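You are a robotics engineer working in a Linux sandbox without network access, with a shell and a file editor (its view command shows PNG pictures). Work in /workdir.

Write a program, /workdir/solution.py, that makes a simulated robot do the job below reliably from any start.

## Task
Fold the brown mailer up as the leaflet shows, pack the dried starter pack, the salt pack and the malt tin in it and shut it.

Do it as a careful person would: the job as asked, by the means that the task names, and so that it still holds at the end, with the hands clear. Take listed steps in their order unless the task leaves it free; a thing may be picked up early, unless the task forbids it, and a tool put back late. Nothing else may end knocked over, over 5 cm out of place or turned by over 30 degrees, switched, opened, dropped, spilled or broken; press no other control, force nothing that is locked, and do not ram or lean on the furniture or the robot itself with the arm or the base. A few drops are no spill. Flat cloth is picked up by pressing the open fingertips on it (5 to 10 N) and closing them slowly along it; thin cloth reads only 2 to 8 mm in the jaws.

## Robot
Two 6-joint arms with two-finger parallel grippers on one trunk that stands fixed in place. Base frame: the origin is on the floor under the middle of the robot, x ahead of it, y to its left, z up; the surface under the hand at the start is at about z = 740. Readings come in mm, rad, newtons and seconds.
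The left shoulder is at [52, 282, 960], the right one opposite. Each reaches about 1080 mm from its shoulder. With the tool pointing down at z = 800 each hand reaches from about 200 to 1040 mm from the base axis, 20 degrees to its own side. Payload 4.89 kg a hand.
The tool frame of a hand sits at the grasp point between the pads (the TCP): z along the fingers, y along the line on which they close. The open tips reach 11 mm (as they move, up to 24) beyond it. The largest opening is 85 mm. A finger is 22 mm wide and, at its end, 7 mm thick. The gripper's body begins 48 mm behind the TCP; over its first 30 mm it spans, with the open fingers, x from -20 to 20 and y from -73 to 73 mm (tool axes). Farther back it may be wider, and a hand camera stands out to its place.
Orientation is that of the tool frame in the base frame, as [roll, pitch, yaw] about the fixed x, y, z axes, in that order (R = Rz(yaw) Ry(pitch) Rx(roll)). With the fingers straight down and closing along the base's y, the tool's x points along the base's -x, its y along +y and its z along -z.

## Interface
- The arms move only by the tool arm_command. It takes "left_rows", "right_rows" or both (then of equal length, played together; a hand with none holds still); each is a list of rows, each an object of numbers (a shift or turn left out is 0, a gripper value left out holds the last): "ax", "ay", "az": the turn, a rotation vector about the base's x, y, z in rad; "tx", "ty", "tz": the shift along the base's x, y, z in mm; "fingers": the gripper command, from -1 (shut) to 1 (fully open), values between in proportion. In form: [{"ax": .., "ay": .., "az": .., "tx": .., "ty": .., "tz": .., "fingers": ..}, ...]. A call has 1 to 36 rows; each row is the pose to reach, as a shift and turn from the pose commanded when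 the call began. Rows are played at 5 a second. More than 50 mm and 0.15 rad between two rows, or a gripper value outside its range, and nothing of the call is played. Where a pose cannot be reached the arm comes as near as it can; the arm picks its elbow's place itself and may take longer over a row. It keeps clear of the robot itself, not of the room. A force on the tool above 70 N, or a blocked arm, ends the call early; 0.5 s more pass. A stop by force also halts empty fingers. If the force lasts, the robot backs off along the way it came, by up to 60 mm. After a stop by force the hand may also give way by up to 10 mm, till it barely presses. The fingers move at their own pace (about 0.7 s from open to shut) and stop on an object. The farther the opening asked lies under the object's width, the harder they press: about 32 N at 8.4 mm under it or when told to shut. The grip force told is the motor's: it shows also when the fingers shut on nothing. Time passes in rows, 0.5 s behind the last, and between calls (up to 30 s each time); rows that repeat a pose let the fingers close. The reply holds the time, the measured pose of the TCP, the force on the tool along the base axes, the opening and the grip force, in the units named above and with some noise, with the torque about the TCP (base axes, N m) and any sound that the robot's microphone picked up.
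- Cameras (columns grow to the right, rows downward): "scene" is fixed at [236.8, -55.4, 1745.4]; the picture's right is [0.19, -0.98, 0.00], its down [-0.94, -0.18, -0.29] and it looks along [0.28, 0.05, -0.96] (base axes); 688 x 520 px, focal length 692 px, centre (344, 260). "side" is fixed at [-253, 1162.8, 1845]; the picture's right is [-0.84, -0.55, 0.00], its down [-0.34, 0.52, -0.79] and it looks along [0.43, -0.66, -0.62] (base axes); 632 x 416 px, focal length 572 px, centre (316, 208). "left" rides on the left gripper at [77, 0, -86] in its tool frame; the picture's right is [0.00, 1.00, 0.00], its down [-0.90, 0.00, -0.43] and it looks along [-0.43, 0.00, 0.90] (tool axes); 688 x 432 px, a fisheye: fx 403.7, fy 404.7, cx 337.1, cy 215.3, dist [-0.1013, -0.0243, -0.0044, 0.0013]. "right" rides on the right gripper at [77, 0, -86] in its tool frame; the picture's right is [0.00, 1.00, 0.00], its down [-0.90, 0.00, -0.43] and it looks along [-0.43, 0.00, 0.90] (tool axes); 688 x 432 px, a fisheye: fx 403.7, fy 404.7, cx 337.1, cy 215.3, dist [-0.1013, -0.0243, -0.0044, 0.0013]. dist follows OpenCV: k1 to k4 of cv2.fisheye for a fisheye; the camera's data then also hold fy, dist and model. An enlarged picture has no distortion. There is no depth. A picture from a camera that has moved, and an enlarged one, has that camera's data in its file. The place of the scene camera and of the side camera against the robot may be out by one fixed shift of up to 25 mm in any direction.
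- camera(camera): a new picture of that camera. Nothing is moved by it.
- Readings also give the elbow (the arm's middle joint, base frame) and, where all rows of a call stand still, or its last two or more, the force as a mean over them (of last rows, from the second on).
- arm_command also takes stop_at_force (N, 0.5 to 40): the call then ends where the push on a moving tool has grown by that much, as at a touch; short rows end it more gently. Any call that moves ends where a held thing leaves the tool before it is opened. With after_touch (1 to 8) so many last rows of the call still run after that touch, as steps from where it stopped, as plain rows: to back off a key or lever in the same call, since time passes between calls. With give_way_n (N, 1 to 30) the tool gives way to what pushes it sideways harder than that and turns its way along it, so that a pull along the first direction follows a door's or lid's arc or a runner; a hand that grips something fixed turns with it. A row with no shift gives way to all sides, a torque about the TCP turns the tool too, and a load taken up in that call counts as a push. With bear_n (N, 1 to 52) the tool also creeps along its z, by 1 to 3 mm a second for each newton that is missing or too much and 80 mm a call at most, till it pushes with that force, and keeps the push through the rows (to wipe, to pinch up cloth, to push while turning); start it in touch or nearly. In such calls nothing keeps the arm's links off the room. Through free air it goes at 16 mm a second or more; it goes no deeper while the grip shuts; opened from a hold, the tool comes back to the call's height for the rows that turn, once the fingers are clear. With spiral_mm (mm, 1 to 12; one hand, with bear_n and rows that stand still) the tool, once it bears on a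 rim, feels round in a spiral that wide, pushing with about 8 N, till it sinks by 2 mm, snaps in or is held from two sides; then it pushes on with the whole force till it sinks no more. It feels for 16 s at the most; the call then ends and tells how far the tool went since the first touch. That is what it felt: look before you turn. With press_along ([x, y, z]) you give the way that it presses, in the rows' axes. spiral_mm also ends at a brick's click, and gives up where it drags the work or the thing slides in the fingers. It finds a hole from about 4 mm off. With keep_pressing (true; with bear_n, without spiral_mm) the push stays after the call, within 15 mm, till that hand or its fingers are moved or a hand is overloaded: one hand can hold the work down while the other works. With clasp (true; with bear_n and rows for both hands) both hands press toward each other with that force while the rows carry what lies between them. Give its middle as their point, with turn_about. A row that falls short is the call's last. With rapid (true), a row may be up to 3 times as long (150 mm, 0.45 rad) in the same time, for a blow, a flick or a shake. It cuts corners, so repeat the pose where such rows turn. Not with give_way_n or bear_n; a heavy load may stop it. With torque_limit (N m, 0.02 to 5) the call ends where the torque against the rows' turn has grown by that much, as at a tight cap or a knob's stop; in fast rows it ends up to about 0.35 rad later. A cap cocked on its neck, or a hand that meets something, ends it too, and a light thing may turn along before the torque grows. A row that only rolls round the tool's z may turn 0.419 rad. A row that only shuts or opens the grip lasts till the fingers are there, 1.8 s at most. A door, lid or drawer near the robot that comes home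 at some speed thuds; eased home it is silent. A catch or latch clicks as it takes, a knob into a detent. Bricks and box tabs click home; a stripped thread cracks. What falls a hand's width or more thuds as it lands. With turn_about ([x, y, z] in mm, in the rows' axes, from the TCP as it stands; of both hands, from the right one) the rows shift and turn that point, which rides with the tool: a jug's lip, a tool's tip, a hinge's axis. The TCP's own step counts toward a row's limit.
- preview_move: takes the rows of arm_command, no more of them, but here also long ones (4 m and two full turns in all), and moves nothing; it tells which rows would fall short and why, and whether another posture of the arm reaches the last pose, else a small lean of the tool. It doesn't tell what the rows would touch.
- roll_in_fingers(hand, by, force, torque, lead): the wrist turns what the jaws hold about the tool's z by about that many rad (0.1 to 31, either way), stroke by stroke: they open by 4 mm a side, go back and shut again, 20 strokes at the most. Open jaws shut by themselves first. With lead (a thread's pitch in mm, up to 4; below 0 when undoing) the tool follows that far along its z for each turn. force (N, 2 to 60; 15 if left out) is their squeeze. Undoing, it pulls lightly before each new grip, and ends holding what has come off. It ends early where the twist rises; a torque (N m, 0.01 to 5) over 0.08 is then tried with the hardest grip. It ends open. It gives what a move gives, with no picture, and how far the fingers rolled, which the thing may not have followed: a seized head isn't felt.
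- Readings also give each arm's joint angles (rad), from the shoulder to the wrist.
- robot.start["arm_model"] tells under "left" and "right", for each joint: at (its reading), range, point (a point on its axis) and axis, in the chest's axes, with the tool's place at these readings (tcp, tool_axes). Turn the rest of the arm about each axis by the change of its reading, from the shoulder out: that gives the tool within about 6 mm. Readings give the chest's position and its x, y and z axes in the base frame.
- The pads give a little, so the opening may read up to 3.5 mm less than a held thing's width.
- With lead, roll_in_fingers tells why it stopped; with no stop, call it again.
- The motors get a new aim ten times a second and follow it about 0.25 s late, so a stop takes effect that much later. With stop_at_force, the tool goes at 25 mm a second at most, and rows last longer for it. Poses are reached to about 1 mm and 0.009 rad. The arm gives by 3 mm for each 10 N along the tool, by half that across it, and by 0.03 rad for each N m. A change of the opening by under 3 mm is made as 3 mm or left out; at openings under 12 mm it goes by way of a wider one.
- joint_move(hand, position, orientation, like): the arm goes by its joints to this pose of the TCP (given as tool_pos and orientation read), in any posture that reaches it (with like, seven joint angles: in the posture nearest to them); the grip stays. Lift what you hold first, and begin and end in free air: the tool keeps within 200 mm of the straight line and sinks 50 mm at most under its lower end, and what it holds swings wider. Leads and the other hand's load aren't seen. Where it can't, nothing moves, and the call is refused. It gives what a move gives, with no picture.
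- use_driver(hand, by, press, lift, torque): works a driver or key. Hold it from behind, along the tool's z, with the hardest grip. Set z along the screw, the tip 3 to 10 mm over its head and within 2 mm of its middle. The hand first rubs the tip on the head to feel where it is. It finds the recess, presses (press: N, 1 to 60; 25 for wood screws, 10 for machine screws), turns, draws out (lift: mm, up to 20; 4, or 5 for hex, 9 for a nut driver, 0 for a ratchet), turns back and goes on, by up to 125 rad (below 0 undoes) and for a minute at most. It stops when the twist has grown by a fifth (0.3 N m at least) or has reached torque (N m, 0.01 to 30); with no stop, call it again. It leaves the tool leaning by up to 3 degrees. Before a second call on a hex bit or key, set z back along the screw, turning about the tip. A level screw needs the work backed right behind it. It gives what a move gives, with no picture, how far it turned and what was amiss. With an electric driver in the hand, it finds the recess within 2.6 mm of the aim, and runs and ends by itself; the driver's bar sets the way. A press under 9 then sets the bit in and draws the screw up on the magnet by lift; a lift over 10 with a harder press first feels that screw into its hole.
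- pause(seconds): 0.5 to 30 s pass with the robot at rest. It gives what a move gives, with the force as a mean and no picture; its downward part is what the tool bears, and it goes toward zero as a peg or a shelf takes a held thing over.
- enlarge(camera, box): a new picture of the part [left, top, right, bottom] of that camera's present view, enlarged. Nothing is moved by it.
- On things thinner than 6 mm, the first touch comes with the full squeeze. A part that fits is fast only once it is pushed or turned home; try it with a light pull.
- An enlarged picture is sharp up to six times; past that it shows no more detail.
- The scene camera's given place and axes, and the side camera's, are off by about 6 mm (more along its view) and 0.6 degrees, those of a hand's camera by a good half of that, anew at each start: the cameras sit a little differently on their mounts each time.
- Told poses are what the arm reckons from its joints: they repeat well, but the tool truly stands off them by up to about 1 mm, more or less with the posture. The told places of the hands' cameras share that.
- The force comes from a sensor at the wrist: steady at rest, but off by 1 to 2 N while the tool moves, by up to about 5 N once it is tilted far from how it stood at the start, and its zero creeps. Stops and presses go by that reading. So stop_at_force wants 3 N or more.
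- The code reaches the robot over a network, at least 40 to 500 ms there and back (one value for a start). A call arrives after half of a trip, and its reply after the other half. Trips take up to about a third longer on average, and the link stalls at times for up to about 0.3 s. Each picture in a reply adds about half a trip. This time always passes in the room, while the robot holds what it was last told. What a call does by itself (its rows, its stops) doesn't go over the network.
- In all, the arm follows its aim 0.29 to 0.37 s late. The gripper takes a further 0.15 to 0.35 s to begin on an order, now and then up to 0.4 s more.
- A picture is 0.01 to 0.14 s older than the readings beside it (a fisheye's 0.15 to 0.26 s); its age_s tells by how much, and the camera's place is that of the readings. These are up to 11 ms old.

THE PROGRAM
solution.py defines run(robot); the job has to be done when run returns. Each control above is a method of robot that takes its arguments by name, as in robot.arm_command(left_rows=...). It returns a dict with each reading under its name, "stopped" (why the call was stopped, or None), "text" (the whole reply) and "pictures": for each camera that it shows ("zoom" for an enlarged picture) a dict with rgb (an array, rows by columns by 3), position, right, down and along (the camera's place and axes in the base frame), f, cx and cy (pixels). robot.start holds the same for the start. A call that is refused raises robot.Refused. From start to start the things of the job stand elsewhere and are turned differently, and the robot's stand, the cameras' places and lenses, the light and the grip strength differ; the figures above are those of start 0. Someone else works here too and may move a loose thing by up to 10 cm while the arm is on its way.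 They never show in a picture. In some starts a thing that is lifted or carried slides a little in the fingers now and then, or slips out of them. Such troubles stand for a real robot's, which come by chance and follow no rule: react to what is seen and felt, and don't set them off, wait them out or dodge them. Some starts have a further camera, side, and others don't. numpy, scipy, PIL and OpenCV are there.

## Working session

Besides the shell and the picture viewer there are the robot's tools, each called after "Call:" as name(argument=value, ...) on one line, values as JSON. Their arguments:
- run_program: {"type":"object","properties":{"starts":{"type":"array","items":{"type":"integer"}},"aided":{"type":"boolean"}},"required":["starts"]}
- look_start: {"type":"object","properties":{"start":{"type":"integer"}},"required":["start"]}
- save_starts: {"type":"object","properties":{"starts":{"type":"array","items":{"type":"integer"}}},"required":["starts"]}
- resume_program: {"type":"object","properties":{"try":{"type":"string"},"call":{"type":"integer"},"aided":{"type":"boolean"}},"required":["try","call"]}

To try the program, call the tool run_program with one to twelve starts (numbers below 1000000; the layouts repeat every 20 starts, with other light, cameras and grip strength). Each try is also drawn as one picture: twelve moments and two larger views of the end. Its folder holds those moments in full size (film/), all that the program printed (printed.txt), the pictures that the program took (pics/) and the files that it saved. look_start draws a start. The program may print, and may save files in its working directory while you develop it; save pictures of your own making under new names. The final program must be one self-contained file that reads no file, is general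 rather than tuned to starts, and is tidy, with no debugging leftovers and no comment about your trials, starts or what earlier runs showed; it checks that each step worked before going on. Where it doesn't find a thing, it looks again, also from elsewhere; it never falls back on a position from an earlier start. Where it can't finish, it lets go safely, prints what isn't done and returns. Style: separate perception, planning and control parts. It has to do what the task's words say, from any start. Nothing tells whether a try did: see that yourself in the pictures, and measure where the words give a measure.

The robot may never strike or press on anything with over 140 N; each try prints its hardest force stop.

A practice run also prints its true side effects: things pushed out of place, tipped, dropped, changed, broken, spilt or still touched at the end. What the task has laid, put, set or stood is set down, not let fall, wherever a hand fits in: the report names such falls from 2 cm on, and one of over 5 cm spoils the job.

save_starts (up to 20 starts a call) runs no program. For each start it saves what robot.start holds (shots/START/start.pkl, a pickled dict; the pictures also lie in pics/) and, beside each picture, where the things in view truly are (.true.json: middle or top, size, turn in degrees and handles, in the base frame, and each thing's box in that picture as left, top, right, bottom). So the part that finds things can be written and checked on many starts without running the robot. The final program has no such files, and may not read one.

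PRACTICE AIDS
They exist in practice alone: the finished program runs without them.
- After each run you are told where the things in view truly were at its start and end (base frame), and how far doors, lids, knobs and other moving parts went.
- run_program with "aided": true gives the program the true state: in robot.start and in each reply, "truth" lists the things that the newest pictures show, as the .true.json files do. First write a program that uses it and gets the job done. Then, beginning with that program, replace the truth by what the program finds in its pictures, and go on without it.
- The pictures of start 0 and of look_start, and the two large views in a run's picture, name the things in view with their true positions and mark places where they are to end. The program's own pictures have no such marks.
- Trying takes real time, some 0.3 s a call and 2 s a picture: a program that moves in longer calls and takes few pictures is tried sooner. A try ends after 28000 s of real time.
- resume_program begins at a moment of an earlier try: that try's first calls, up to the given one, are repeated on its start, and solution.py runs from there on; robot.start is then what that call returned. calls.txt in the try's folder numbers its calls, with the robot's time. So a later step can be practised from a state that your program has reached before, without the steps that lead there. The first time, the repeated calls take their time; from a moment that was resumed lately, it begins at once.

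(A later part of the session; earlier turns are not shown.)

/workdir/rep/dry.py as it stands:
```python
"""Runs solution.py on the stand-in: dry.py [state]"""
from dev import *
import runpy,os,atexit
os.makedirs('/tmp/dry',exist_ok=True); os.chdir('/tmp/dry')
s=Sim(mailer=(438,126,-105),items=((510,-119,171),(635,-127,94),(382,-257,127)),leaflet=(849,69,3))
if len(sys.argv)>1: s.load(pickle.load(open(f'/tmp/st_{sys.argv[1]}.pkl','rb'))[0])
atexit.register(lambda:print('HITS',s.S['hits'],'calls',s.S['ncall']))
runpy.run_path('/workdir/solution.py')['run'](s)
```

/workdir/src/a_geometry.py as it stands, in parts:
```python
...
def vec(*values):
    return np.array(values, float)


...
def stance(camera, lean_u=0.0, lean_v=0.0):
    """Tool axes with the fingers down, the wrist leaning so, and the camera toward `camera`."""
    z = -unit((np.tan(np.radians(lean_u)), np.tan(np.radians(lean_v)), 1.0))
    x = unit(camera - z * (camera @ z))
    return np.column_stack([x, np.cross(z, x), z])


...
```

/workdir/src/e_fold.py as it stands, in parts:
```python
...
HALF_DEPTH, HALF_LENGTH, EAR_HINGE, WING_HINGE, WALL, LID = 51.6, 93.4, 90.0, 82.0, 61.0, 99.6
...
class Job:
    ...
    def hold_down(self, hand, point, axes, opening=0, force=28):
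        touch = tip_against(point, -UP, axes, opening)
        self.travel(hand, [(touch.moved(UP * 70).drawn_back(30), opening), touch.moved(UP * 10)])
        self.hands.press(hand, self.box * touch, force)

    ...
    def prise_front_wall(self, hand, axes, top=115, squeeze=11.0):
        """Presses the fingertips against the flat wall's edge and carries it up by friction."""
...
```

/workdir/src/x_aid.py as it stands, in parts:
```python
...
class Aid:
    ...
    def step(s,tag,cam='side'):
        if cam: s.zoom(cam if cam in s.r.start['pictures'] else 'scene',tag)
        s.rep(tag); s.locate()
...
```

```bash
cd /workdir; cat src/e_fold.py src/x_aid.py exp/e4.py
```

```text
CARD = 3.0
HALF_DEPTH, HALF_LENGTH, EAR_HINGE, WING_HINGE, WALL, LID = 51.6, 93.4, 90.0, 82.0, 61.0, 99.6
SIDE_REACH = 126.9


def panel_point(hinge, out, angle, radius):
    """A point on the outer face of a panel that has swung up by `angle`."""
    return (hinge + UP * CARD / 2 + radius * (out * cos(angle) + UP * sin(angle))
            + CARD / 2 * (out * sin(angle) - UP * cos(angle)))


def panel_path(hinge, out, axes, angles, radii):
    """Tool poses that keep the shut fingertips' near edge on a panel's outer face as it swings up."""
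    near_edge = PAD_HALF_WIDTH * unit(axes[:, 0] * (axes[:, 0] @ out))
    return [tip_at(panel_point(hinge, out, a, r) + near_edge, axes)
            for a, r in zip(angles, np.broadcast_to(radii, len(angles)))]


def finger_at(point, toward, axes, opening, behind=0.0):
    """The tool pose with the tip of the finger on the side `toward` at `point`, `behind` its pad's face."""
    across = unit(axes[:, 1] * (axes[:, 1] @ toward))
    return tip_at(point - across * (opening / 2 + behind), axes, opening)


class Job:
    def __init__(self, robot):
        self.hands = Hands(robot)
        self.box = None
        self.pinching = set()

    # --- moves in the mailer's frame ---
    def placed(self, path):
        return [(self.box * p[0], p[1]) if isinstance(p, tuple) else self.box * p for p in path]

    def move(self, hand, path, step=48.0):
        self.hands.move(hand, self.placed(path), step)

    def travel(self, hand, path, step=48.0):
        self.hands.travel(hand, self.placed(path), step)

    def here(self, hand):
        return self.box.inverse() * self.hands.aim[hand]

    def park(self, hand, before=()):
        s = SIDE[hand]
        self.travel(hand, [*before, tip_at(vec(s * 230, -30, 170), stance(unit(s * U - V), s * 25))])

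    # --- holding ---
    def hold_down(self, hand, point, axes, opening=0, force=28):
        touch = tip_against(point, -UP, axes, opening)
        self.travel(hand, [(touch.moved(UP * 70).drawn_back(30), opening), touch.moved(UP * 10)])
        self.hands.press(hand, self.box * touch, force)

    def hold_wall(self, hand, pinch, gap, force):
        self.travel(hand, [(pinch.drawn_back(100), gap), pinch])
        self.hands.grip(hand, 0)
        self.pinching.add(hand)
        self.hands.press(hand, self.hands.aim[hand], force)

    def hold_side(self, hand):
        s = SIDE[hand]
        self.hold_down(hand, vec(s * 178, 0, CARD), stance(s * U, s * 22), 70, 24)

    def hold_front(self, hand, gap=44, force=5):
        s = SIDE[hand]
        self.hold_wall(hand, self.wall_pinch(s * 45, s * U, s * 17, 88), gap, force)

    def hold_end(self, hand):
        s = SIDE[hand]
        self.hold_wall(hand, tip_at(vec(s * 90, -16, 30), stance(-V, 0, -24), 10), 36, 10)

    def let_go(self, hand):
        eased = self.box.inverse() * self.hands.pose(hand)
        if hand in self.pinching:
            self.pinching.remove(hand)
            self.move(hand, [(eased, 32)] * 4)
        elif self.hands.opening(hand) > 20:
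            self.move(hand, [(eased, 85)] * 3)
        self.park(hand, [eased.moved(UP * 8), eased.moved(UP * 20).drawn_back(90)])

    # --- step 2 ---
    def prise_front_wall(self, hand, axes, top=115, squeeze=11.0):
        """Presses the fingertips against the flat wall's edge and carries it up by friction."""
        hinge = vec(0, -HALF_DEPTH, 0)
        pose = lambda a, r: tip_against(panel_point(hinge, -V, a, r), V, axes)
        beside = pose(0, WALL + 7)
        self.travel(hand, [(beside.moved(UP * 110), 0), beside.moved(UP * 10)])
        free = self.hands.force(hand) @ self.box.axes[:, 1]
        down = self.box.inverse() * self.hands.press(hand, self.box * beside, 3.0)
        advance = 6.0
        while True:
            self.move(hand, [down.moved(V * advance)] * 2, step=4)
            missing = squeeze + self.hands.force(hand) @ self.box.axes[:, 1] - free
            if missing < 1.5:
                break
            advance += min(missing / 3.5, 2.5)
            if advance > 22:
                raise Trouble("the front wall's edge was not felt")
        interference = squeeze / 3.5
        hinge = hinge + V * (advance - 7 - interference)
        angles = np.r_[sweep(3, 30, 4), sweep(37, top, 8)]
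        radii = np.interp(angles, (66, 100), (WALL - interference, 50))
        self.move(hand, [pose(a, r) for a, r in zip(angles, radii)])
        self.travel(hand, [pose(a, 50) for a in sweep(top, 45, 14)] + [pose(45, 50).moved(vec(0, -15, 70))])

    def wall_pinch(self, u, camera, lean, angle):
        """The tool pose that pinches the front wall when that stands at `angle`."""
        foot, spin = vec(0, -HALF_DEPTH, CARD / 2), turn(U, 90 - angle)
        return Frame(foot - spin @ foot, spin) * tip_at(vec(u, -HALF_DEPTH, 36), stance(camera, lean), CARD)

    def slide(self, hand, camera, goal):
        pinch = self.wall_pinch(SIDE[hand] * 28, camera, 0, 86)
        wide = pinch.moved(vec(0, -10, -2))
        self.travel(hand, [(wide.moved(UP * 90), 72), wide])
        self.hands.grip(hand, 0)
        self.pinching.add(hand)
        self.hands.move(hand, [self.box * wide.moved(UP * 2), goal * pinch], step=25)
        self.box = goal
        self.let_go(hand)

    def fold_front_wall(self, top=142, dwell=20):
        pose = lambda a: self.wall_pinch(45, U, 17, a)
        self.hold_front("right", 66)
        sunk = self.here("right").origin[2] - pose(88).origin[2]
        self.move("right", [pose(a).moved(UP * sunk) for a in sweep(88, top, 6)])
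        self.hands.wait(dwell)
        self.move("right", [pose(a).moved(UP * sunk) for a in sweep(top, 88, 8)])

    def heel(self, holder, pivot, angle, pitch=0.0):
        """Tips the mailer up on its far side with the hand that pinches the front wall; returns the way back."""
        level, s = self.here(holder), SIDE[holder]
        about = vec(s * pivot, -HALF_DEPTH, 0)
        spin = turn(V, s * angle) @ turn(U, pitch)
        self.move(holder, [Frame(about + spin @ (level.origin - about), spin @ level.axes)], step=15)
        return level

    def scoop(self, hand, point, axes, reach):
        """Slides the shut fingers, lying low, under a panel from the side."""
        under = tip_at(point, axes)
        outside = under.moved(-unit(axes[:, 2] * vec(1, 1, 0)) * reach)
        self.travel(hand, [(outside.moved(UP * 60), 0), outside, under], step=40)

    def back_wall(self, top=145, dwell=20):
        hinge, axes = vec(-54, HALF_DEPTH, 0), turn(UP, -12) @ stance(U, -60)
        pose = lambda a: tip_against(panel_point(hinge, V, a, 184), -V * sin(a) + UP * cos(a), axes)
        level = self.heel("right", 200, 15, 16)
        self.scoop("left", vec(-54, 238, 13), axes, 60)
        self.move("right", [level], step=15)
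        self.let_go("right")
        self.hold_down("right", vec(0, 2, CARD), stance(-V, 12, -16))
        self.move("left", [pose(a) for a in np.r_[sweep(12, 96, 7), sweep(84, 36, 12)]])
        self.let_go("right")
        self.hold_side("right")
        self.move("left", [pose(a) for a in sweep(44, top, 8)])
        self.hands.wait(dwell)
        back = [pose(a) for a in sweep(top, 60, 13)]
        self.park("left", back + [back[-1].moved(vec(-130, 0, 20))])

    # --- steps 3 and 6 ---
    def fold_in(self, hand, hinge, end, radius, lean, lean_back, top, dwell, slack=0.0):
        """Swings an ear or wing round its upright crease; `end` is 1 at the back and -1 at the front."""
        s, foot, spin = SIDE[hand], vec(0, end * HALF_DEPTH, CARD / 2), turn(U, -end * slack)
        wall = Frame(foot - spin @ foot, spin)

        def pose(a):
            along, push = vec(s * cos(a), -end * sin(a), 0), vec(-s * sin(a), -end * cos(a), 0)
            axes = turn(UP, s * end * np.interp(a, (0, 50, 120), (8, 0, -lean_back))) @ stance(-V, s * lean)
            return wall * tip_against(hinge + radius * along - push * CARD / 2, push, axes)

        start = pose(-28)
        self.travel(hand, [(start.drawn_back(90), 0), start])
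        self.move(hand, [pose(a) for a in sweep(-15, top, 14)])
        self.hands.wait(dwell)
        self.travel(hand, [pose(a) for a in sweep(top, 55, 22)] + [pose(55).drawn_back(80)])

    def ear(self, hand, end, top=160, dwell=3):
        hinge = vec(SIDE[hand] * EAR_HINGE, end * HALF_DEPTH, 22)
        self.fold_in(hand, hinge, end, 37, 58, 24 if end > 0 else 12, top, dwell, 8 if end > 0 else 4)

    def wing(self, hand, top=165, dwell=3):
        self.fold_in(hand, vec(SIDE[hand] * WING_HINGE, HALF_DEPTH + 2, 104), 1, 39, 62, 18, top, dwell)

    # --- steps 4 and 5 ---
    def raise_side(self, hand, top=98):
        s, holder = SIDE[hand], OTHER[hand]
        hinge, out, axes = vec(s * HALF_LENGTH, -26, 0), s * U, stance(-s * U, s * 60)
        level = self.heel(holder, 120, 12, 4)
        self.scoop(hand, hinge + out * 104 + UP * 13, axes, 60)
        self.move(holder, [level], step=15)
        pose = lambda a: tip_against(panel_point(hinge, out, a, 104), -out * sin(a) + UP * cos(a), axes)
        self.move(hand, [pose(a) for a in sweep(18, top, 10)] + [pose(top)] * 3)
        self.park(hand, [pose(a) for a in sweep(top, 50, 16)] + [pose(50).moved(out * 70)])

    def roll(self, hand, gap=41.0, radius=27.0):
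        s = SIDE[hand]
        axes = lambda lean: stance(-V, s * lean, -7)

        def pose(outer, top, r):
            """The inner fingertip on the inner wall, r from its crease."""
            way = lambda a: vec(s * cos(a), 0, sin(a))
            touch = (vec(s * HALF_LENGTH, -4, CARD / 2) + WALL * way(outer) + 7 * way(outer + min(top, 90))
                     + r * way(outer + top) + CARD / 2 * way(outer + top - 90))
            back = np.interp(outer + top, (130, 190), (PAD_THICKNESS, 0))
            return finger_at(touch, -s * U, axes(np.interp(outer + top, (90, 180, 215), (32, 24, 8))), gap, back)

        start = pose(34, 0, radius + 6)
        self.travel(hand, [(start.moved(vec(s * 55, 0, 40)), gap), start.moved(vec(s * 40, 0, 0))])
        path = [pose(a, 0, radius + 6) for a in sweep(44, 90, 8)] + [pose(90, a, radius) for a in sweep(12, 115, 8)]
        path += [tip_at(vec(s * u, -4, z), axes(lean), gap) for u, z, lean in ((82, 36, 8), (86, 26, 3), (90, 21, 0))]
        self.move(hand, path, step=7)
        self.hands.grip(hand, 0)
        self.pinching.add(hand)

    # --- steps 6 and 7 ---
    def tuck_flap(self, top=108, gap=9.0):
        crease = vec(-62, HALF_DEPTH + 2, CARD / 2 + WALL + LID)

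        def pose(a):
            axes = turn(U, a) @ np.column_stack([UP, -V, U])
            return tip_at(crease + turn(U, a) @ vec(0, 0, 33), axes, gap)

        self.travel("left", [(pose(0).drawn_back(110), 40), pose(0)])
        self.hands.grip("left", gap)
        self.move("left", [pose(a) for a in sweep(0, top, 8)] + [pose(top)] + [pose(a) for a in sweep(top, 48, 8)])
        self.hands.grip("left", 34)
        self.travel("left", [pose(48).drawn_back(110)])

    def shut_lid(self, bend=113, gap=44.0):
        hinge = vec(10, HALF_DEPTH, CARD / 2 + WALL)

        def pose(lid, flap):
            """The front finger's tip on the flap while the rear finger's lies on the lid."""
            lid_axes, flap_axes = turn(U, lid), turn(U, lid + flap)
            crease = hinge + lid_axes @ vec(0, 0, LID)
            on_flap = crease + flap_axes @ vec(0, CARD / 2, 32)
            inward, down = lid_axes @ V, lid_axes @ -UP
            depth = CARD / 2 - (on_flap - crease) @ inward
            on_lid = on_flap + inward * depth + down * np.sqrt(gap ** 2 - depth ** 2)
            across = unit(on_lid - on_flap)
            return tip_at((on_lid + on_flap) / 2, np.column_stack([U, -across, np.cross(U, -across)]), gap)

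        first = pose(22, bend)
        axes = stance(U)
        start = finger_at(hinge + vec(0, -27, 145), -V, axes, gap)
        self.travel("right", [(start.moved(vec(120, 0, 30)), gap), start.moved(UP * 30)])
        path = [start, start.moved(vec(0, -4, -30)), start.moved(vec(0, -18, -50)), pose(32, bend - 6)]
        path += [pose(a, bend) for a in sweep(38, 56, 6)] + [pose(a, bend - 0.25 * (a - 56)) for a in sweep(58, 66, 2)]
        self.move("right", path, step=16)
        axes = path[-1].axes
        rear = lambda v, z: finger_at(vec(hinge[0], v, z), V, axes, gap)
        self.move("right", [rear(-14, 88), rear(-18, 80), rear(-18, 66)], step=8)
        self.hands.press("right", self.box * rear(-18, 61), 6)

import pickle
np.set_printoptions(precision=1, suppress=True, linewidth=200)
SIG=[[200.8, -23.0, 1722.5], [250.2, -35.0, 1740.8], [257.0, -59.6, 1753.7], [321.4, 8.9, 1766.3], [184.8, -73.1, 1723.4], [258.1, 132.9, 1752.9], [110.0, -84.0, 2073.3], [320.3, -72.7, 1764.0], [304.6, -65.2, 1762.5], [293.5, -227.6, 1725.4], [331.0, 107.1, 1768.6], [418.1, -55.3, 1774.5]]
def variant(robot): return int(np.argmin(np.linalg.norm(np.array(SIG)-robot.start['pictures']['scene']['position'],axis=1)))
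def short(n): return ''.join(w[0] for w in n.split()) if n!='lid' else n
PIV={'back wall':(0,51.6),'front wall':(0,-51.6),'left outer wall':(-93.4,0),'right outer wall':(93.4,0)}
class Aid:
    def __init__(s,robot,job):
        s.r,s.j=robot,job; s.log=[]; s.npic=0; s.ang={}
    def truth(s,r=None): return {t['name'].replace('brown mailer ',''):t for t in (r or s.j.hands.reply).get('truth',[])}
    def shot(s,cam,tag='',box=None):
        r=s.r.enlarge(camera=cam,box=box) if box else s.r.camera(camera=cam)
        s.j.hands.reply={**s.j.hands.reply,'truth':r.get('truth',[])}; s.log.append(dict(tag=tag,cam=cam,ang=dict(s.ang),reply={k:v for k,v in s.j.hands.reply.items() if k not in('pictures','arm_model')},pic=list(r['pictures'].values())[0]))
        pickle.dump(s.log[-1],open('shot_%03d.pkl'%len(s.log),'wb')); s.log[-1]=None
        return r
    def zoom(s,cam,tag='',size=420,z=70):
        c=s.cams.get(cam) if hasattr(s,'cams') else None
        if c is None: s.cams=getattr(s,'cams',{}); c=s.cams[cam]=s.r.start['pictures'].get(cam) or s.r.camera(camera=cam)['pictures'][cam]
        d=s.j.box.world(vec(0,20,z))-c['position']; q=np.array([d@c['right'],d@c['down']])*c['f']/(d@c['along'])+[c['cx'],c['cy']]
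        w=.5*c['f']*size/np.linalg.norm(d); H,W=c['rgb'].shape[:2]
        return s.shot(cam,tag,[max(0,int(q[0]-w)),max(0,int(q[1]-w*H/W)),min(W,int(q[0]+w)),min(H,int(q[1]+w*H/W))])
    def fit(s):
        T=s.truth(); A=[];B=[]
        for k,p in PIV.items():
            if k in T: A.append(p); B.append(T[k]['pivot'][:2])
        if 'brown mailer' in T:
            m=T['brown mailer']; A.append((0,0)); B.append(m['centre'][:2])
            for e in(-1,1): A.append((e*60,0)); B.append(np.array(m['centre'][:2])+e*60*vec(cos(m['yaw']),sin(m['yaw'])))
        if len(A)<2: return None
        A=np.array(A,float);B=np.array(B,float); a,b=(A-A.mean(0))@[1,1j],(B-B.mean(0))@[1,1j]; z=np.sum(b*a.conj()); z/=abs(z); c=B.mean(0)@[1,1j]-z*(A.mean(0)@[1,1j])
        return Frame.level(c.real,c.imag,740,np.degrees(np.angle(z)))
    def locate(s): s.j.box=s.fit() or s.j.box
    def rep(s,tag):
        T=s.truth(); f=s.fit(); h=s.j.hands; now={short(k):round(v['now']) for k,v in T.items() if 'now' in v}
        ch={k:v for k,v in now.items() if abs(v-s.ang.get(k,0))>=2}; s.ang.update(ch); m=T.get('brown mailer',{})
        R=s.j.box.axes if s.j.box else np.eye(3)
        print(tag,'t%.0f'%h.reply['time'],'%.0f %.0f %.1f'%(*f.origin[:2],f.yaw) if f else '?','z%.0f tilt%.0f'%(m['centre'][2],m['tilt']) if m and (m['tilt']>.5 or m['centre'][2]>742) else '',' '.join('%s=%d'%x for x in ch.items()),
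              *['%s%s w%.1f'%(k[0].upper(),h.force(k)@R,h.opening(k)) for k in SIDE if np.linalg.norm(h.force(k))>2 or k in s.j.pinching],flush=True)
    def step(s,tag,cam='side'):
        if cam: s.zoom(cam if cam in s.r.start['pictures'] else 'scene',tag)
        s.rep(tag); s.locate()
    def spy(s,*names):
        for name in names:
            def g(*a,f=getattr(s.j,name),name=name,**k):
                r=f(*a,**k); s.rep('  '+name); return r
            setattr(s.j,name,g)
    def listen(s):
        f=s.r.arm_command; h=s.j.hands
        class R:
            def __getattr__(_,n): return getattr(s.r,n)
            def arm_command(_,**k):
                r=f(**k); x=' | '.join(l for l in r['text'].split('\n') if l.strip() and not l.startswith(('time','left_','right_','chest','left joints allow','right joints allow')))
                if x: print('    > t%.1f'%r['time'],x[:260],flush=True)
                return r
            def pause(_,**k):
                r=s.r.pause(**k); h.reply=r; s.rep('  wait'); return r
        h.robot=R()

def run(robot):
    j=Job(robot); a=Aid(robot,j); a.listen()
    try: trial(robot,j,a,variant(robot) if 'scene' in robot.start['pictures'] else 0)
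    except Trouble as e: print('TROUBLE',e); a.step('trouble')
def trial(robot,j,a,v):
    a.shot('scene'); a.locate(); a.rep('start')
    ft,fd,bt,bd,et,ed=[(142,20,145,20,160,3),(134,29,145,5,150,12)][v%2]
    a.spy('hold_front','heel','scoop','hold_side')
    j.park('right'); j.hold_down('left',vec(0,20,3),stance(V-1.3*U,-24,20))
    j.prise_front_wall('right',stance(-V,0,3)); a.step('prised'); j.let_go('left')
    j.slide('right',U,Frame.level(425,280,740,-90)); a.step('slid')
    j.fold_front_wall(ft,fd); a.step('front')
    j.back_wall(bt,bd); a.step('back')
    j.ear('left',1,et,ed); a.rep('ear'); j.ear('left',-1,et,ed); j.park('left'); a.step('lears')
    j.hold_side('left'); j.let_go('right')
    j.ear('right',1,et,ed); a.rep('ear'); j.ear('right',-1,et,ed); j.park('right'); a.step('ears')
    j.hold_front('right'); j.let_go('left'); j.raise_side('left'); a.step('lside')
    j.let_go('right'); j.hold_front('left'); j.raise_side('right'); a.step('rside')
    j.roll('right'); a.step('rroll')
    j.let_go('left'); j.roll('left'); a.step('lroll')
    j.let_go('left'); j.let_go('right'); a.step('walls'); a.zoom('scene','walls',300)
```

```bash
cd /workdir; sed -i 's/Frame.level(425,280,740,-90)/Frame.level(405,280,740,-90)/' exp/e4.py; ./mk exp/e4.py; ./r rep/dry.py 2>&1 | cut -c1-150 | tail -30
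```

```text
  hold_front t47 427 278 -90.0  fw=87 R[ 0.5  3.2 16.2] w2.6
  wait t69 427 278 -89.9  fw=142 lfe=-14 rfe=-14 R[ 0.2 -3.   6.7] w2.6
front t72 425 278 -90.0  fw=88 lfe=-3 rfe=-3 R[0.  0.3 0.3] w2.6
  heel t73 425 271 -90.1 z791 tilt15 fw=71 row=2 R[-0.1 -0.1 -0.3] w2.6
  scoop t78 425 270 -90.3 z788 tilt14 fw=68 R[-0.1  0.1 -0.3] w2.6
  hold_side t97 431 275 -91.4  fw=81 bw=44 row=0 R[-0.4 -0.  22.9] w70.0
  wait t120 427 275 -90.4  bw=132 lid=19 tf=2 lbe=-4 rbe=-4 R[ 0.  -0.  22.9] w70.0
back t127 427 275 -90.4  bw=75 lid=5 tf=0 lbe=0 rbe=0 R[ 0.  -0.  22.9] w70.0
  wait t136 425 275 -89.9  bw=68 lbe=153 R[ 0.3 -0.1 22.8] w70.0
ear t138 426 275 -90.0  bw=75 lbe=85 R[ 0.1 -0.  22.9] w70.0
  wait t146 429 275 -90.9  fw=74 lfe=154 R[ 0.3  0.1 22.8] w70.0
lears t151 428 275 -90.8  fw=81 lfe=85 R[ 0.  -0.  22.9] w70.0
  hold_side t154 428 275 -90.8   L[ 0.4 -0.  22.9] w70.0 R[-0.  -0.  22.9] w70.0
  wait t167 427 275 -91.3  bw=68 rbe=153 L[-0.3 -0.1 22.8] w70.0
ear t169 427 275 -91.2  bw=76 rbe=85 L[-0.1 -0.  22.8] w70.0
  wait t177 429 275 -90.8  fw=75 rfe=152 L[-0.3  0.1 22.8] w70.0
ears t182 428 275 -90.8  fw=81 rfe=84 L[-0.   0.  22.8] w70.0
  hold_front t187 428 275 -90.8  fw=88 L[-0.   0.  22.8] w70.0 R[ 0.2 -0.1  4.7] w2.6
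  heel t192 428 272 -90.8 z765 tilt11 fw=84 row=7 rwt=3 riw=2 R[-0.4 -0.   0.3] w2.6
  scoop t197 428 271 -91.0 z762 tilt9 row=5 R[-0.2  0.1 -0. ] w2.6
lside t207 428 275 -90.8  fw=88 low=46 row=0 rwt=0 riw=0 R[-0.1 -0.   0.5] w2.6
  hold_front t217 428 275 -90.8   L[-0.  -0.1  4.7] w2.6
  heel t218 428 278 -90.8 z762 tilt12 fw=81 L[-0.1  0.  -0.2] w2.6
  scoop t223 428 278 -90.9 z761 tilt11  L[ 0.2  0.  -0.1] w2.6
rside t232 428 276 -90.8  fw=88 row=46 L[-0.1  0.1  1.3] w2.6
rroll t245 428 276 -90.8 z742 tilt0 bw=83 rbe=90 rfe=90 row=90 rwt=57 riw=123 L[-0.2 -0.2  1.2] w2.6 R[ 0.2  0.2 -1.7] w8.4
    > t263.0 sound: a click
lroll t263 428 276 -90.8 z744 tilt0 fw=86 bw=85 lbe=89 lfe=89 low=89 lwt=83 liw=97 rwt=54 riw=126 L[-2.3  0.1 -1.7] w9.0 R[ 2.3 -0.1  1.2] w8.1
walls t271 351 104 -48.0 z859 tilt16 lwt=87 liw=92 row=87 rwt=46 riw=100
HITS {('arms', 6, 7, 20): 19.7, ('arms', 5, 7, 20): 19.9, ('hands', 'left box', 'right box', 10): 20.8} calls 90
```

Call:
run_program(starts=[15,35], aided=true)

```text
start 15: the program ran to its end; ended at 102 s after 40 calls; force stops 1, the hardest at 70 N; side effects: none; picture: runs/013_start15/film.png
truly, at the start (base frame, mm): brown mailer middle [438.0, 126.0, 741.0], turned -105.0 degrees; dried starter pack middle [510.0, -119.0, 748.0], turned 171.0 degrees; brown mailer inside top [442.0, 125.0, 743.0], turned -105.0 degrees; salt pack middle [635.0, -127.0, 748.0], turned 94.0 degrees; malt tin middle [382.0, -257.0, 748.0], turned 127.0 degrees; lid disc middle [590.0, -360.0, 750.0], turned -90.0 degrees; raisin jar middle [525.0, -490.0, 799.0], turned -90.0 degrees; jar seal middle [495.0, -350.0, 745.0], turned -90.0 degrees; stoneware weight middle [405.0, -360.0, 752.0], turned -90.0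 degrees; leaflet middle [804.0, -490.0, 873.0], turned -90.0 degrees; brown mailer left lid wing middle [622.0, 183.0, 741.0], turned to 0.0 degrees (shut 90.0, open 0.0); bored bung middle [405.0, -445.0, 749.0], turned -90.0 degrees; brown mailer lid middle [595.0, 83.0, 741.0], turned to -0.0 degrees (shut 90.0, open 0.0); brown mailer left back ear middle [546.0, 213.0, 741.0], turned to 0.0 degrees (shut 90.0, open 0.0); brown mailer back wall middle [517.0, 104.0, 741.0], turned to -0.0 degrees (shut 90.0, open 0.0); brown mailer tuck flap middle [669.0, 62.0, 741.0], turned to -0.0 degrees (shut 90.0, open 0.0)
truly, at the end (base frame, mm): brown mailer middle [440.0, 125.0, 742.0], turned -105.0 degrees; dried starter pack middle [510.0, -119.0, 748.0], turned 171.0 degrees; brown mailer inside top [444.0, 124.0, 743.0], turned -105.0 degrees; salt pack middle [635.0, -127.0, 748.0], turned 94.0 degrees; malt tin middle [382.0, -257.0, 748.0], turned 127.0 degrees; brown mailer right front ear middle [333.0, 36.0, 742.0], turned to 0.0 degrees (shut 90.0, open 0.0); brown mailer left lid wing middle [623.0, 184.0, 742.0], turned to 0.0 degrees (shut 90.0, open 0.0); brown mailer front wall middle [361.0, 146.0, 742.0], turned to 0.0 degrees (shut 90.0, open 0.0); brown mailer right outer wall middle [408.0, 5.0, 742.0], turned to 0.0 degrees (shut 90.0, open 0.0); brown mailer right wall top middle [400.0, -28.0, 742.0], turned to -0.0 degrees (shut 90.0, open 0.0); brown mailer tuck flap middle [671.0, 64.0, 742.0], turned to -0.0 degrees (shut 90.0, open 0.0); brown mailer right inner wall middle [391.0, -60.0, 742.0], turned to -0.0 degrees (shut 90.0, open 0.0); brown mailer lid middle [597.0, 83.0, 742.0], turned to -0.0 degrees (shut 90.0, open 0.0);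 brown mailer right back ear middle [489.0, -5.0, 742.0], turned to 0.0 degrees (shut 90.0, open 0.0); brown mailer left back ear middle [546.0, 213.0, 742.0], turned to 0.0 degrees (shut 90.0, open 0.0); leaflet middle [866.0, 69.0, 873.0], turned -90.0 degrees
truly, parts that move: brown mailer left lid wing turns from 90 (shut) to 0 (open) degrees: 0 at the start, 0 to 0 on the way, 0 at the end; brown mailer lid turns from 90 (shut) to 0 (open) degrees: -0 at the start, -0 to -0 on the way, -0 at the end; brown mailer left back ear turns from 90 (shut) to 0 (open) degrees: 0 at the start, 0 to 0 on the way, 0 at the end; brown mailer back wall turns from 90 (shut) to 0 (open) degrees: -0 at the start, -0 to -0 on the way, 0 at the end; brown mailer tuck flap turns from 90 (shut) to 0 (open) degrees: -0 at the start, -0 to -0 on the way, -0 at the end; brown mailer right inner wall turns from 90 (shut) to 0 (open) degrees: -0 at the start, -0 to -0 on the way, -0 at the end; brown mailer right wall top turns from 90 (shut) to 0 (open) degrees: -0 at the start, -0 to -0 on the way, -0 at the end; brown mailer right outer wall turns from 90 (shut) to 0 (open) degrees: -0 at the start, -0 to -0 on the way, 0 at the end
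start t0 438 126 -105.1  
prised t37 440 125 -104.7   L[-0.9  1.  27.3] w0.0
slid t56 440 125 -104.7  
  hold_front t67 440 125 -104.7   R[-0.4 -0.8  1.3] w0.0
  wait t91 440 125 -104.7   R[-0.  -1.6  0.5] w0.0
front t94 440 125 -104.7   R[-0.2 -0.7  0. ] w0.0
  heel t96 440 125 -104.7   R[-1. -1.  1.] w0.0
    > t100.7 stops so far: 1, the hardest at 70 N | stopped in row 19 (left hand): the force on the tool passed its limit at 70 N (the readings are from after the stop); the commanded pose is now the measured one
TROUBLE the left hand was stopped: stopped in row 19 (left hand): the force on the tool passed its limit at 70 N (the readings are from after the stop); the commanded pose is now the measured one
trouble t101 440 125 -104.9   R[-0.3 -1.6  0.7] w0.0

start 35: the program ran to its end; ended at 93 s after 39 calls; force stops 1, the hardest at 70 N; side effects: none; picture: runs/013_start35/film.png
truly, at the start (base frame, mm): brown mailer middle [438.0, 126.0, 741.0], turned -105.0 degrees; dried starter pack middle [510.0, -119.0, 748.0], turned 171.0 degrees; brown mailer inside top [442.0, 125.0, 743.0], turned -105.0 degrees; salt pack middle [635.0, -127.0, 748.0], turned 94.0 degrees; malt tin middle [382.0, -257.0, 748.0], turned 127.0 degrees; lid disc middle [590.0, -360.0, 750.0], turned -90.0 degrees; brown mailer left back ear middle [546.0, 213.0, 741.0], turned to 0.0 degrees (shut 90.0, open 0.0); brown mailer back wall middle [517.0, 104.0, 741.0], turned to -0.0 degrees (shut 90.0, open 0.0); brown mailer left lid wing middle [622.0, 183.0, 741.0], turned to 0.0 degrees (shut 90.0, open 0.0); brown mailer lid middle [595.0, 83.0, 741.0], turned to -0.0 degrees (shut 90.0, open 0.0); brown mailer left outer wall middle [471.0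, 245.0, 741.0], turned to -0.0 degrees (shut 90.0, open 0.0); raisin jar middle [525.0, -490.0, 799.0], turned -90.0 degrees; jar seal middle [495.0, -350.0, 745.0], turned -90.0 degrees; brown mailer left wall top middle [480.0, 278.0, 741.0], turned to -0.0 degrees (shut 90.0, open 0.0); leaflet middle [804.0, -490.0, 873.0], turned -90.0 degrees; brown mailer left inner wall middle [489.0, 310.0, 741.0], turned to -0.0 degrees (shut 90.0, open 0.0)
truly, at the end (base frame, mm): brown mailer middle [439.0, 125.0, 742.0], turned -105.0 degrees; dried starter pack middle [510.0, -119.0, 748.0], turned 171.0 degrees; brown mailer inside top [443.0, 124.0, 743.0], turned -105.0 degrees; salt pack middle [635.0, -127.0, 748.0], turned 94.0 degrees; malt tin middle [382.0, -257.0, 748.0], turned 127.0 degrees; brown mailer right front ear middle [332.0, 38.0, 742.0], turned to 0.0 degrees (shut 90.0, open 0.0); brown mailer front wall middle [360.0, 147.0, 742.0], turned to 0.0 degrees (shut 90.0, open 0.0); brown mailer left lid wing middle [623.0, 183.0, 742.0], turned to -0.0 degrees (shut 90.0, open 0.0); brown mailer right outer wall middle [406.0, 6.0, 742.0], turned to 0.0 degrees (shut 90.0, open 0.0); brown mailer right wall top middle [397.0, -27.0, 742.0], turned to -0.0 degrees (shut 90.0, open 0.0); brown mailer tuck flap middle [670.0, 62.0, 742.0], turned to -0.0 degrees (shut 90.0, open 0.0); brown mailer right inner wall middle [389.0, -59.0, 742.0], turned to -0.0 degrees (shut 90.0, open 0.0); brown mailer lid middle [596.0, 82.0, 742.0], turned to -0.0 degrees (shut 90.0, open 0.0); leaflet middle [861.0, 68.0, 873.0], turned -89.0 degrees; brown mailer right back ear middle [487.0, -4.0, 742.0], turned to 0.0 degrees (shut 90.0, open 0.0); brown mailer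 back wall middle [518.0, 104.0, 742.0], turned to 0.0 degrees (shut 90.0, open 0.0)
truly, parts that move: brown mailer left back ear turns from 90 (shut) to 0 (open) degrees: 0 at the start, 0 to 0 on the way, 0 at the end; brown mailer back wall turns from 90 (shut) to 0 (open) degrees: -0 at the start, -0 to -0 on the way, 0 at the end; brown mailer left lid wing turns from 90 (shut) to 0 (open) degrees: 0 at the start, 0 to 0 on the way, -0 at the end; brown mailer lid turns from 90 (shut) to 0 (open) degrees: -0 at the start, -0 to -0 on the way, -0 at the end; brown mailer left outer wall turns from 90 (shut) to 0 (open) degrees: -0 at the start, -0 to -0 on the way, 0 at the end; brown mailer left wall top turns from 90 (shut) to 0 (open) degrees: -0 at the start, -0 to -0 on the way, -0 at the end; brown mailer left inner wall turns from 90 (shut) to 0 (open) degrees: -0 at the start, -0 to -0 on the way, -0 at the end; brown mailer right inner wall turns from 90 (shut) to 0 (open) degrees: -0 at the start, -0 to -0 on the way, -0 at the end
start t0 438 126 -105.3  
prised t29 439 125 -105.3   L[-4.2 -3.  25.8] w0.0
slid t44 439 125 -105.3  
  hold_front t53 439 125 -105.3   R[-0.4  0.8  0.6] w0.0
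  wait t85 439 125 -105.3   R[-1.2  3.5  2.1] w0.0
front t87 439 125 -105.3   R[-0.8  0.9  0.4] w0.0
  heel t89 439 125 -105.3   R[-1.1  1.1  0.2] w0.0
    > t93.2 stops so far: 1, the hardest at 70 N | stopped in row 19 (left hand): the force on the tool passed its limit at 70 N (the readings are from after the stop); the commanded pose is now the measured one
TROUBLE the left hand was stopped: stopped in row 19 (left hand): the force on the tool passed its limit at 70 N (the readings are from after the stop); the commanded pose is now the measured one
trouble t93 439 125 -105.2   L[-2.2 -1.5 -1.3] w0.0 R[-1.4  0.6  0.5] w0.0
```

```bash
cd /workdir; ls runs/013_start15 runs/013_start15/pics; head -c 3500 runs/013_start15/calls.txt
```

```text
runs/013_start15:
calls.txt
film
film.png
pics
printed.txt
shot_001.pkl
shot_002.pkl
shot_003.pkl
shot_004.pkl
shot_005.pkl
solution.py

runs/013_start15/pics:
000_left.json
000_left.png
000_right.json
000_right.png
000_scene.json
000_scene.png
000_side.json
000_side.png
001_scene.json
001_scene.png
025_zoom.json
025_zoom.png
035_zoom.json
035_zoom.png
048_zoom.json
048_zoom.png
052_zoom.json
052_zoom.png
1 0.2 s camera
2 3.2 s arm_command
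3 8.2 s arm_command
4 9.6 s arm_command
5 10.8 s arm_command
6 13.6 s arm_command
7 15.0 s arm_command
8 16.6 s arm_command
9 18.1 s arm_command
10 19.4 s arm_command
11 20.9 s arm_command
12 22.3 s arm_command
13 23.7 s arm_command
14 25.1 s arm_command
15 26.6 s arm_command
16 28.0 s arm_command
17 29.4 s arm_command
18 34.2 s arm_command
19 37.0 s arm_command
20 37.4 s enlarge
21 41.6 s arm_command
22 45.2 s arm_command
23 48.4 s arm_command
24 50.8 s arm_command
25 52.6 s arm_command
26 55.9 s arm_command
27 56.2 s enlarge
28 59.1 s arm_command
29 62.1 s arm_command
30 63.5 s arm_command
31 64.7 s arm_command
32 65.9 s arm_command
33 67.1 s arm_command
34 70.1 s arm_command
35 91.1 s pause
36 93.7 s arm_command
37 94.1 s enlarge
38 96.0 s arm_command
39 100.7 s arm_command
40 101.1 s enlarge
```

View /workdir/runs/013_start15/film.png

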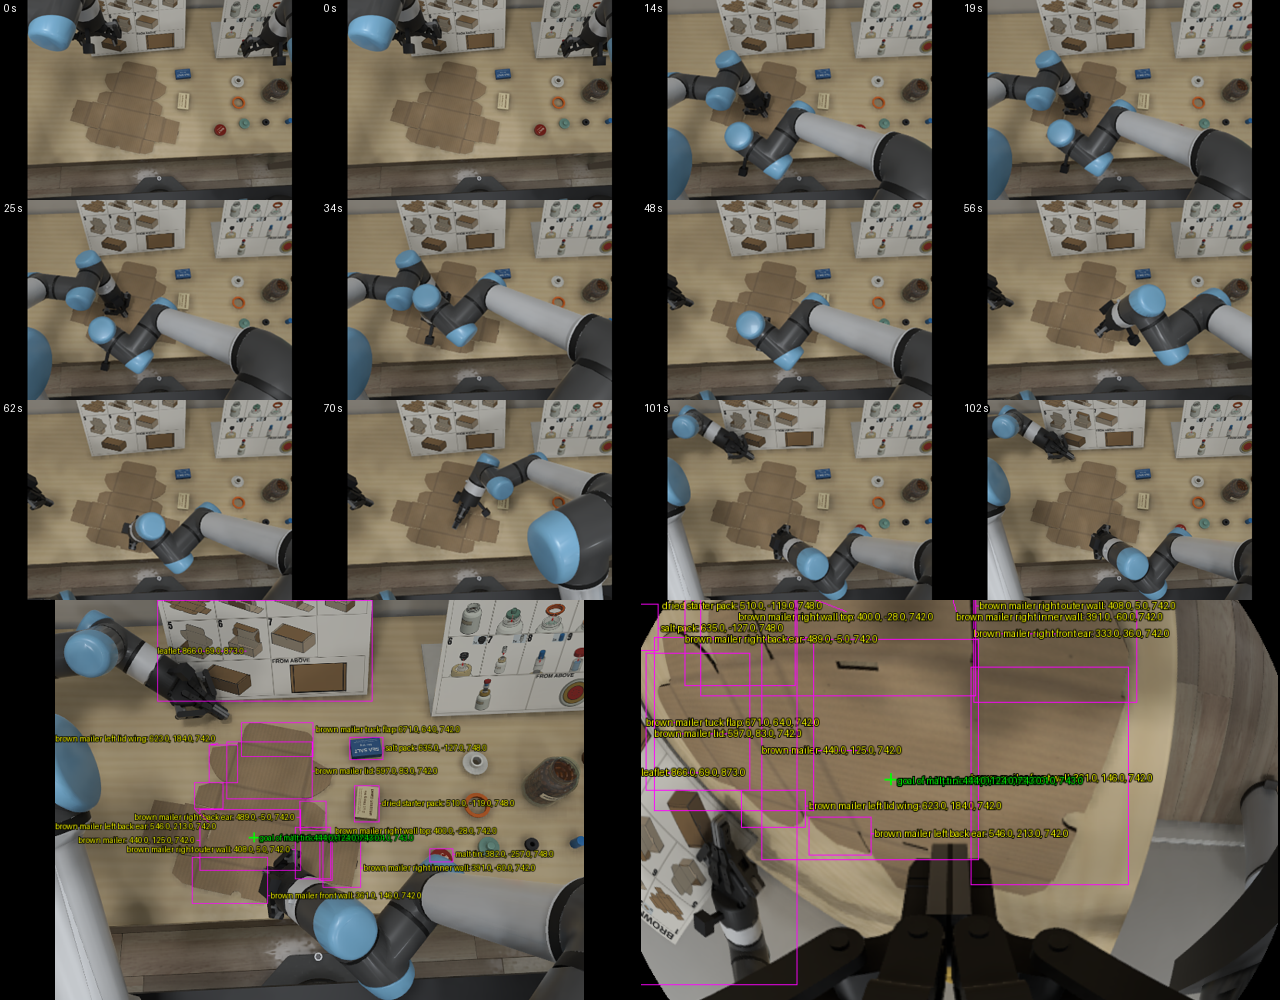

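```bash
cd /workdir; cat exp/e3.py | head -80; grep -n "notch" -r rep/sim.py | head
```

```text
def run(robot):
    b=Bot(robot); M=MF([442,125.5],-105)
    out=np.array([0,-1.,0]); hinge=np.array([-25,-51.6,0]); th=-3
    up=np.array([0,0,1.])
    RL=frame_x(M.d(-out*np.tan(np.radians(th))-up),M.d(out))
    off=(-11,0,24)
    b.last=robot.camera(camera='left')
    def rep(a):
        t=b.truth(); print(a,'F',b.force('left')@M.R,'R',b.force('right')[2],(b.meas('left')[0]-M.c)@M.R,{''.join(w[0] for w in k.split()):v['now'] for k,v in t.items() if abs(v.get('now',0))>0.9})
    def at(a,r=50):
        x=np.radians(a); return tip(M.p(hinge+out*(r*np.cos(x)+1.5*np.sin(x))+up*(r*np.sin(x)+1.5-1.5*np.cos(x))),RL,off)
    def go(a0,a1): b.move(left=[at(a) for a in np.linspace(a0,a1,max(2,int(abs(a1-a0)/10)+1))]+[at(a1)]*2)
    def w(s): b.last=robot.pause(seconds=s)
    go(60,60); w(1.5); rep('zero')
    go(60,92); w(1.5); rep(92)
    go(92,110); w(1.5); rep(110)
    go(110,128); w(1.5); rep(128)
    go(128,143); w(1.5); rep(143)
    w(15); rep(143)
    go(143,110); w(1.5); rep(110)
    go(110,60); rep('rel')
    go(60,143);go(143,60); rep('rel')
    go(60,160); rep(160); go(160,60); rep('rel')
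    def ins(a,r=50):
        x=np.radians(a); return tip(M.p([-70,-51.6,0]+out*(r*np.cos(x)-1.5*np.sin(x))+up*(r*np.sin(x)+1.5+1.5*np.cos(x))),RL,(11,0,24))
    b.move(left=[(b.cmd['left'][0]+[0,0,40],None),(ins(100)[0]+[0,0,30],None),ins(100)])
    a0=100
    for A in (60,30,5):
        b.move(left=[ins(a) for a in np.linspace(a0,A,8)]+[ins(A)]*6); rep(A)
        b.move(left=[ins(a) for a in np.linspace(A,a0,8)]); rep('rel')
```

```bash
cd /workdir; python3 - <<'E'
p='src/e_fold.py'; s=open(p).read()
s=s.replace('def prise_front_wall(self, hand, axes, top=115','def prise_front_wall(self, hand, u, axes, top=115').replace("hinge = vec(0, -HALF_DEPTH, 0)\n        pose = lambda a, r","hinge = vec(u, -HALF_DEPTH, 0)\n        pose = lambda a, r")
s=s.replace("            if missing < 1.5:","            print('    adv %.1f missing %.1f' % (advance, missing))\n            if missing < 1.5:")
open(p,'w').write(s)
p='exp/e4.py'; s=open(p).read()
s=s.replace("j.prise_front_wall('right',stance(-V,0,3)); a.step('prised');","j.prise_front_wall('right',35,stance(-V,0,3)); a.step('prised'); assert a.ang['fw']>30;")
s=s.replace("j.hold_down('left',vec(0,20,3)","j.hold_down('left',vec(-5,20,3)")
open(p,'w').write(s)
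E
./mk exp/e4.py; ./r rep/dry.py 2>&1 | cut -c1-150 | sed -n '1,12p;$p'
```

```text
start t0 438 126 -105.0  
    adv 6.0 missing 8.0
    adv 8.3 missing 4.8
    adv 9.7 missing -0.3
prised t23 439 126 -104.7  fw=59 L[-0.1  0.7 27.1] w-0.0
slid t38 427 279 -90.0  
  hold_front t47 428 278 -90.1  fw=87 R[ 0.8  3.9 17.9] w2.6
  wait t69 429 277 -90.0  fw=142 lfe=-14 rfe=-14 R[ 0.1 -2.8  6.7] w2.6
front t72 427 277 -90.0  fw=88 lfe=-3 rfe=-3 R[ 0.   0.1 -0.1] w2.6
  heel t73 426 270 -90.1 z791 tilt15 fw=71 row=2 R[-0.  -0.1 -0.3] w2.6
  scoop t78 426 270 -90.3 z788 tilt14 fw=68 R[-0.1  0.1 -0.3] w2.6
  hold_side t97 432 275 -91.4  fw=81 bw=44 row=0 R[-0.4 -0.  22.9] w70.0
HITS {} calls 90
```

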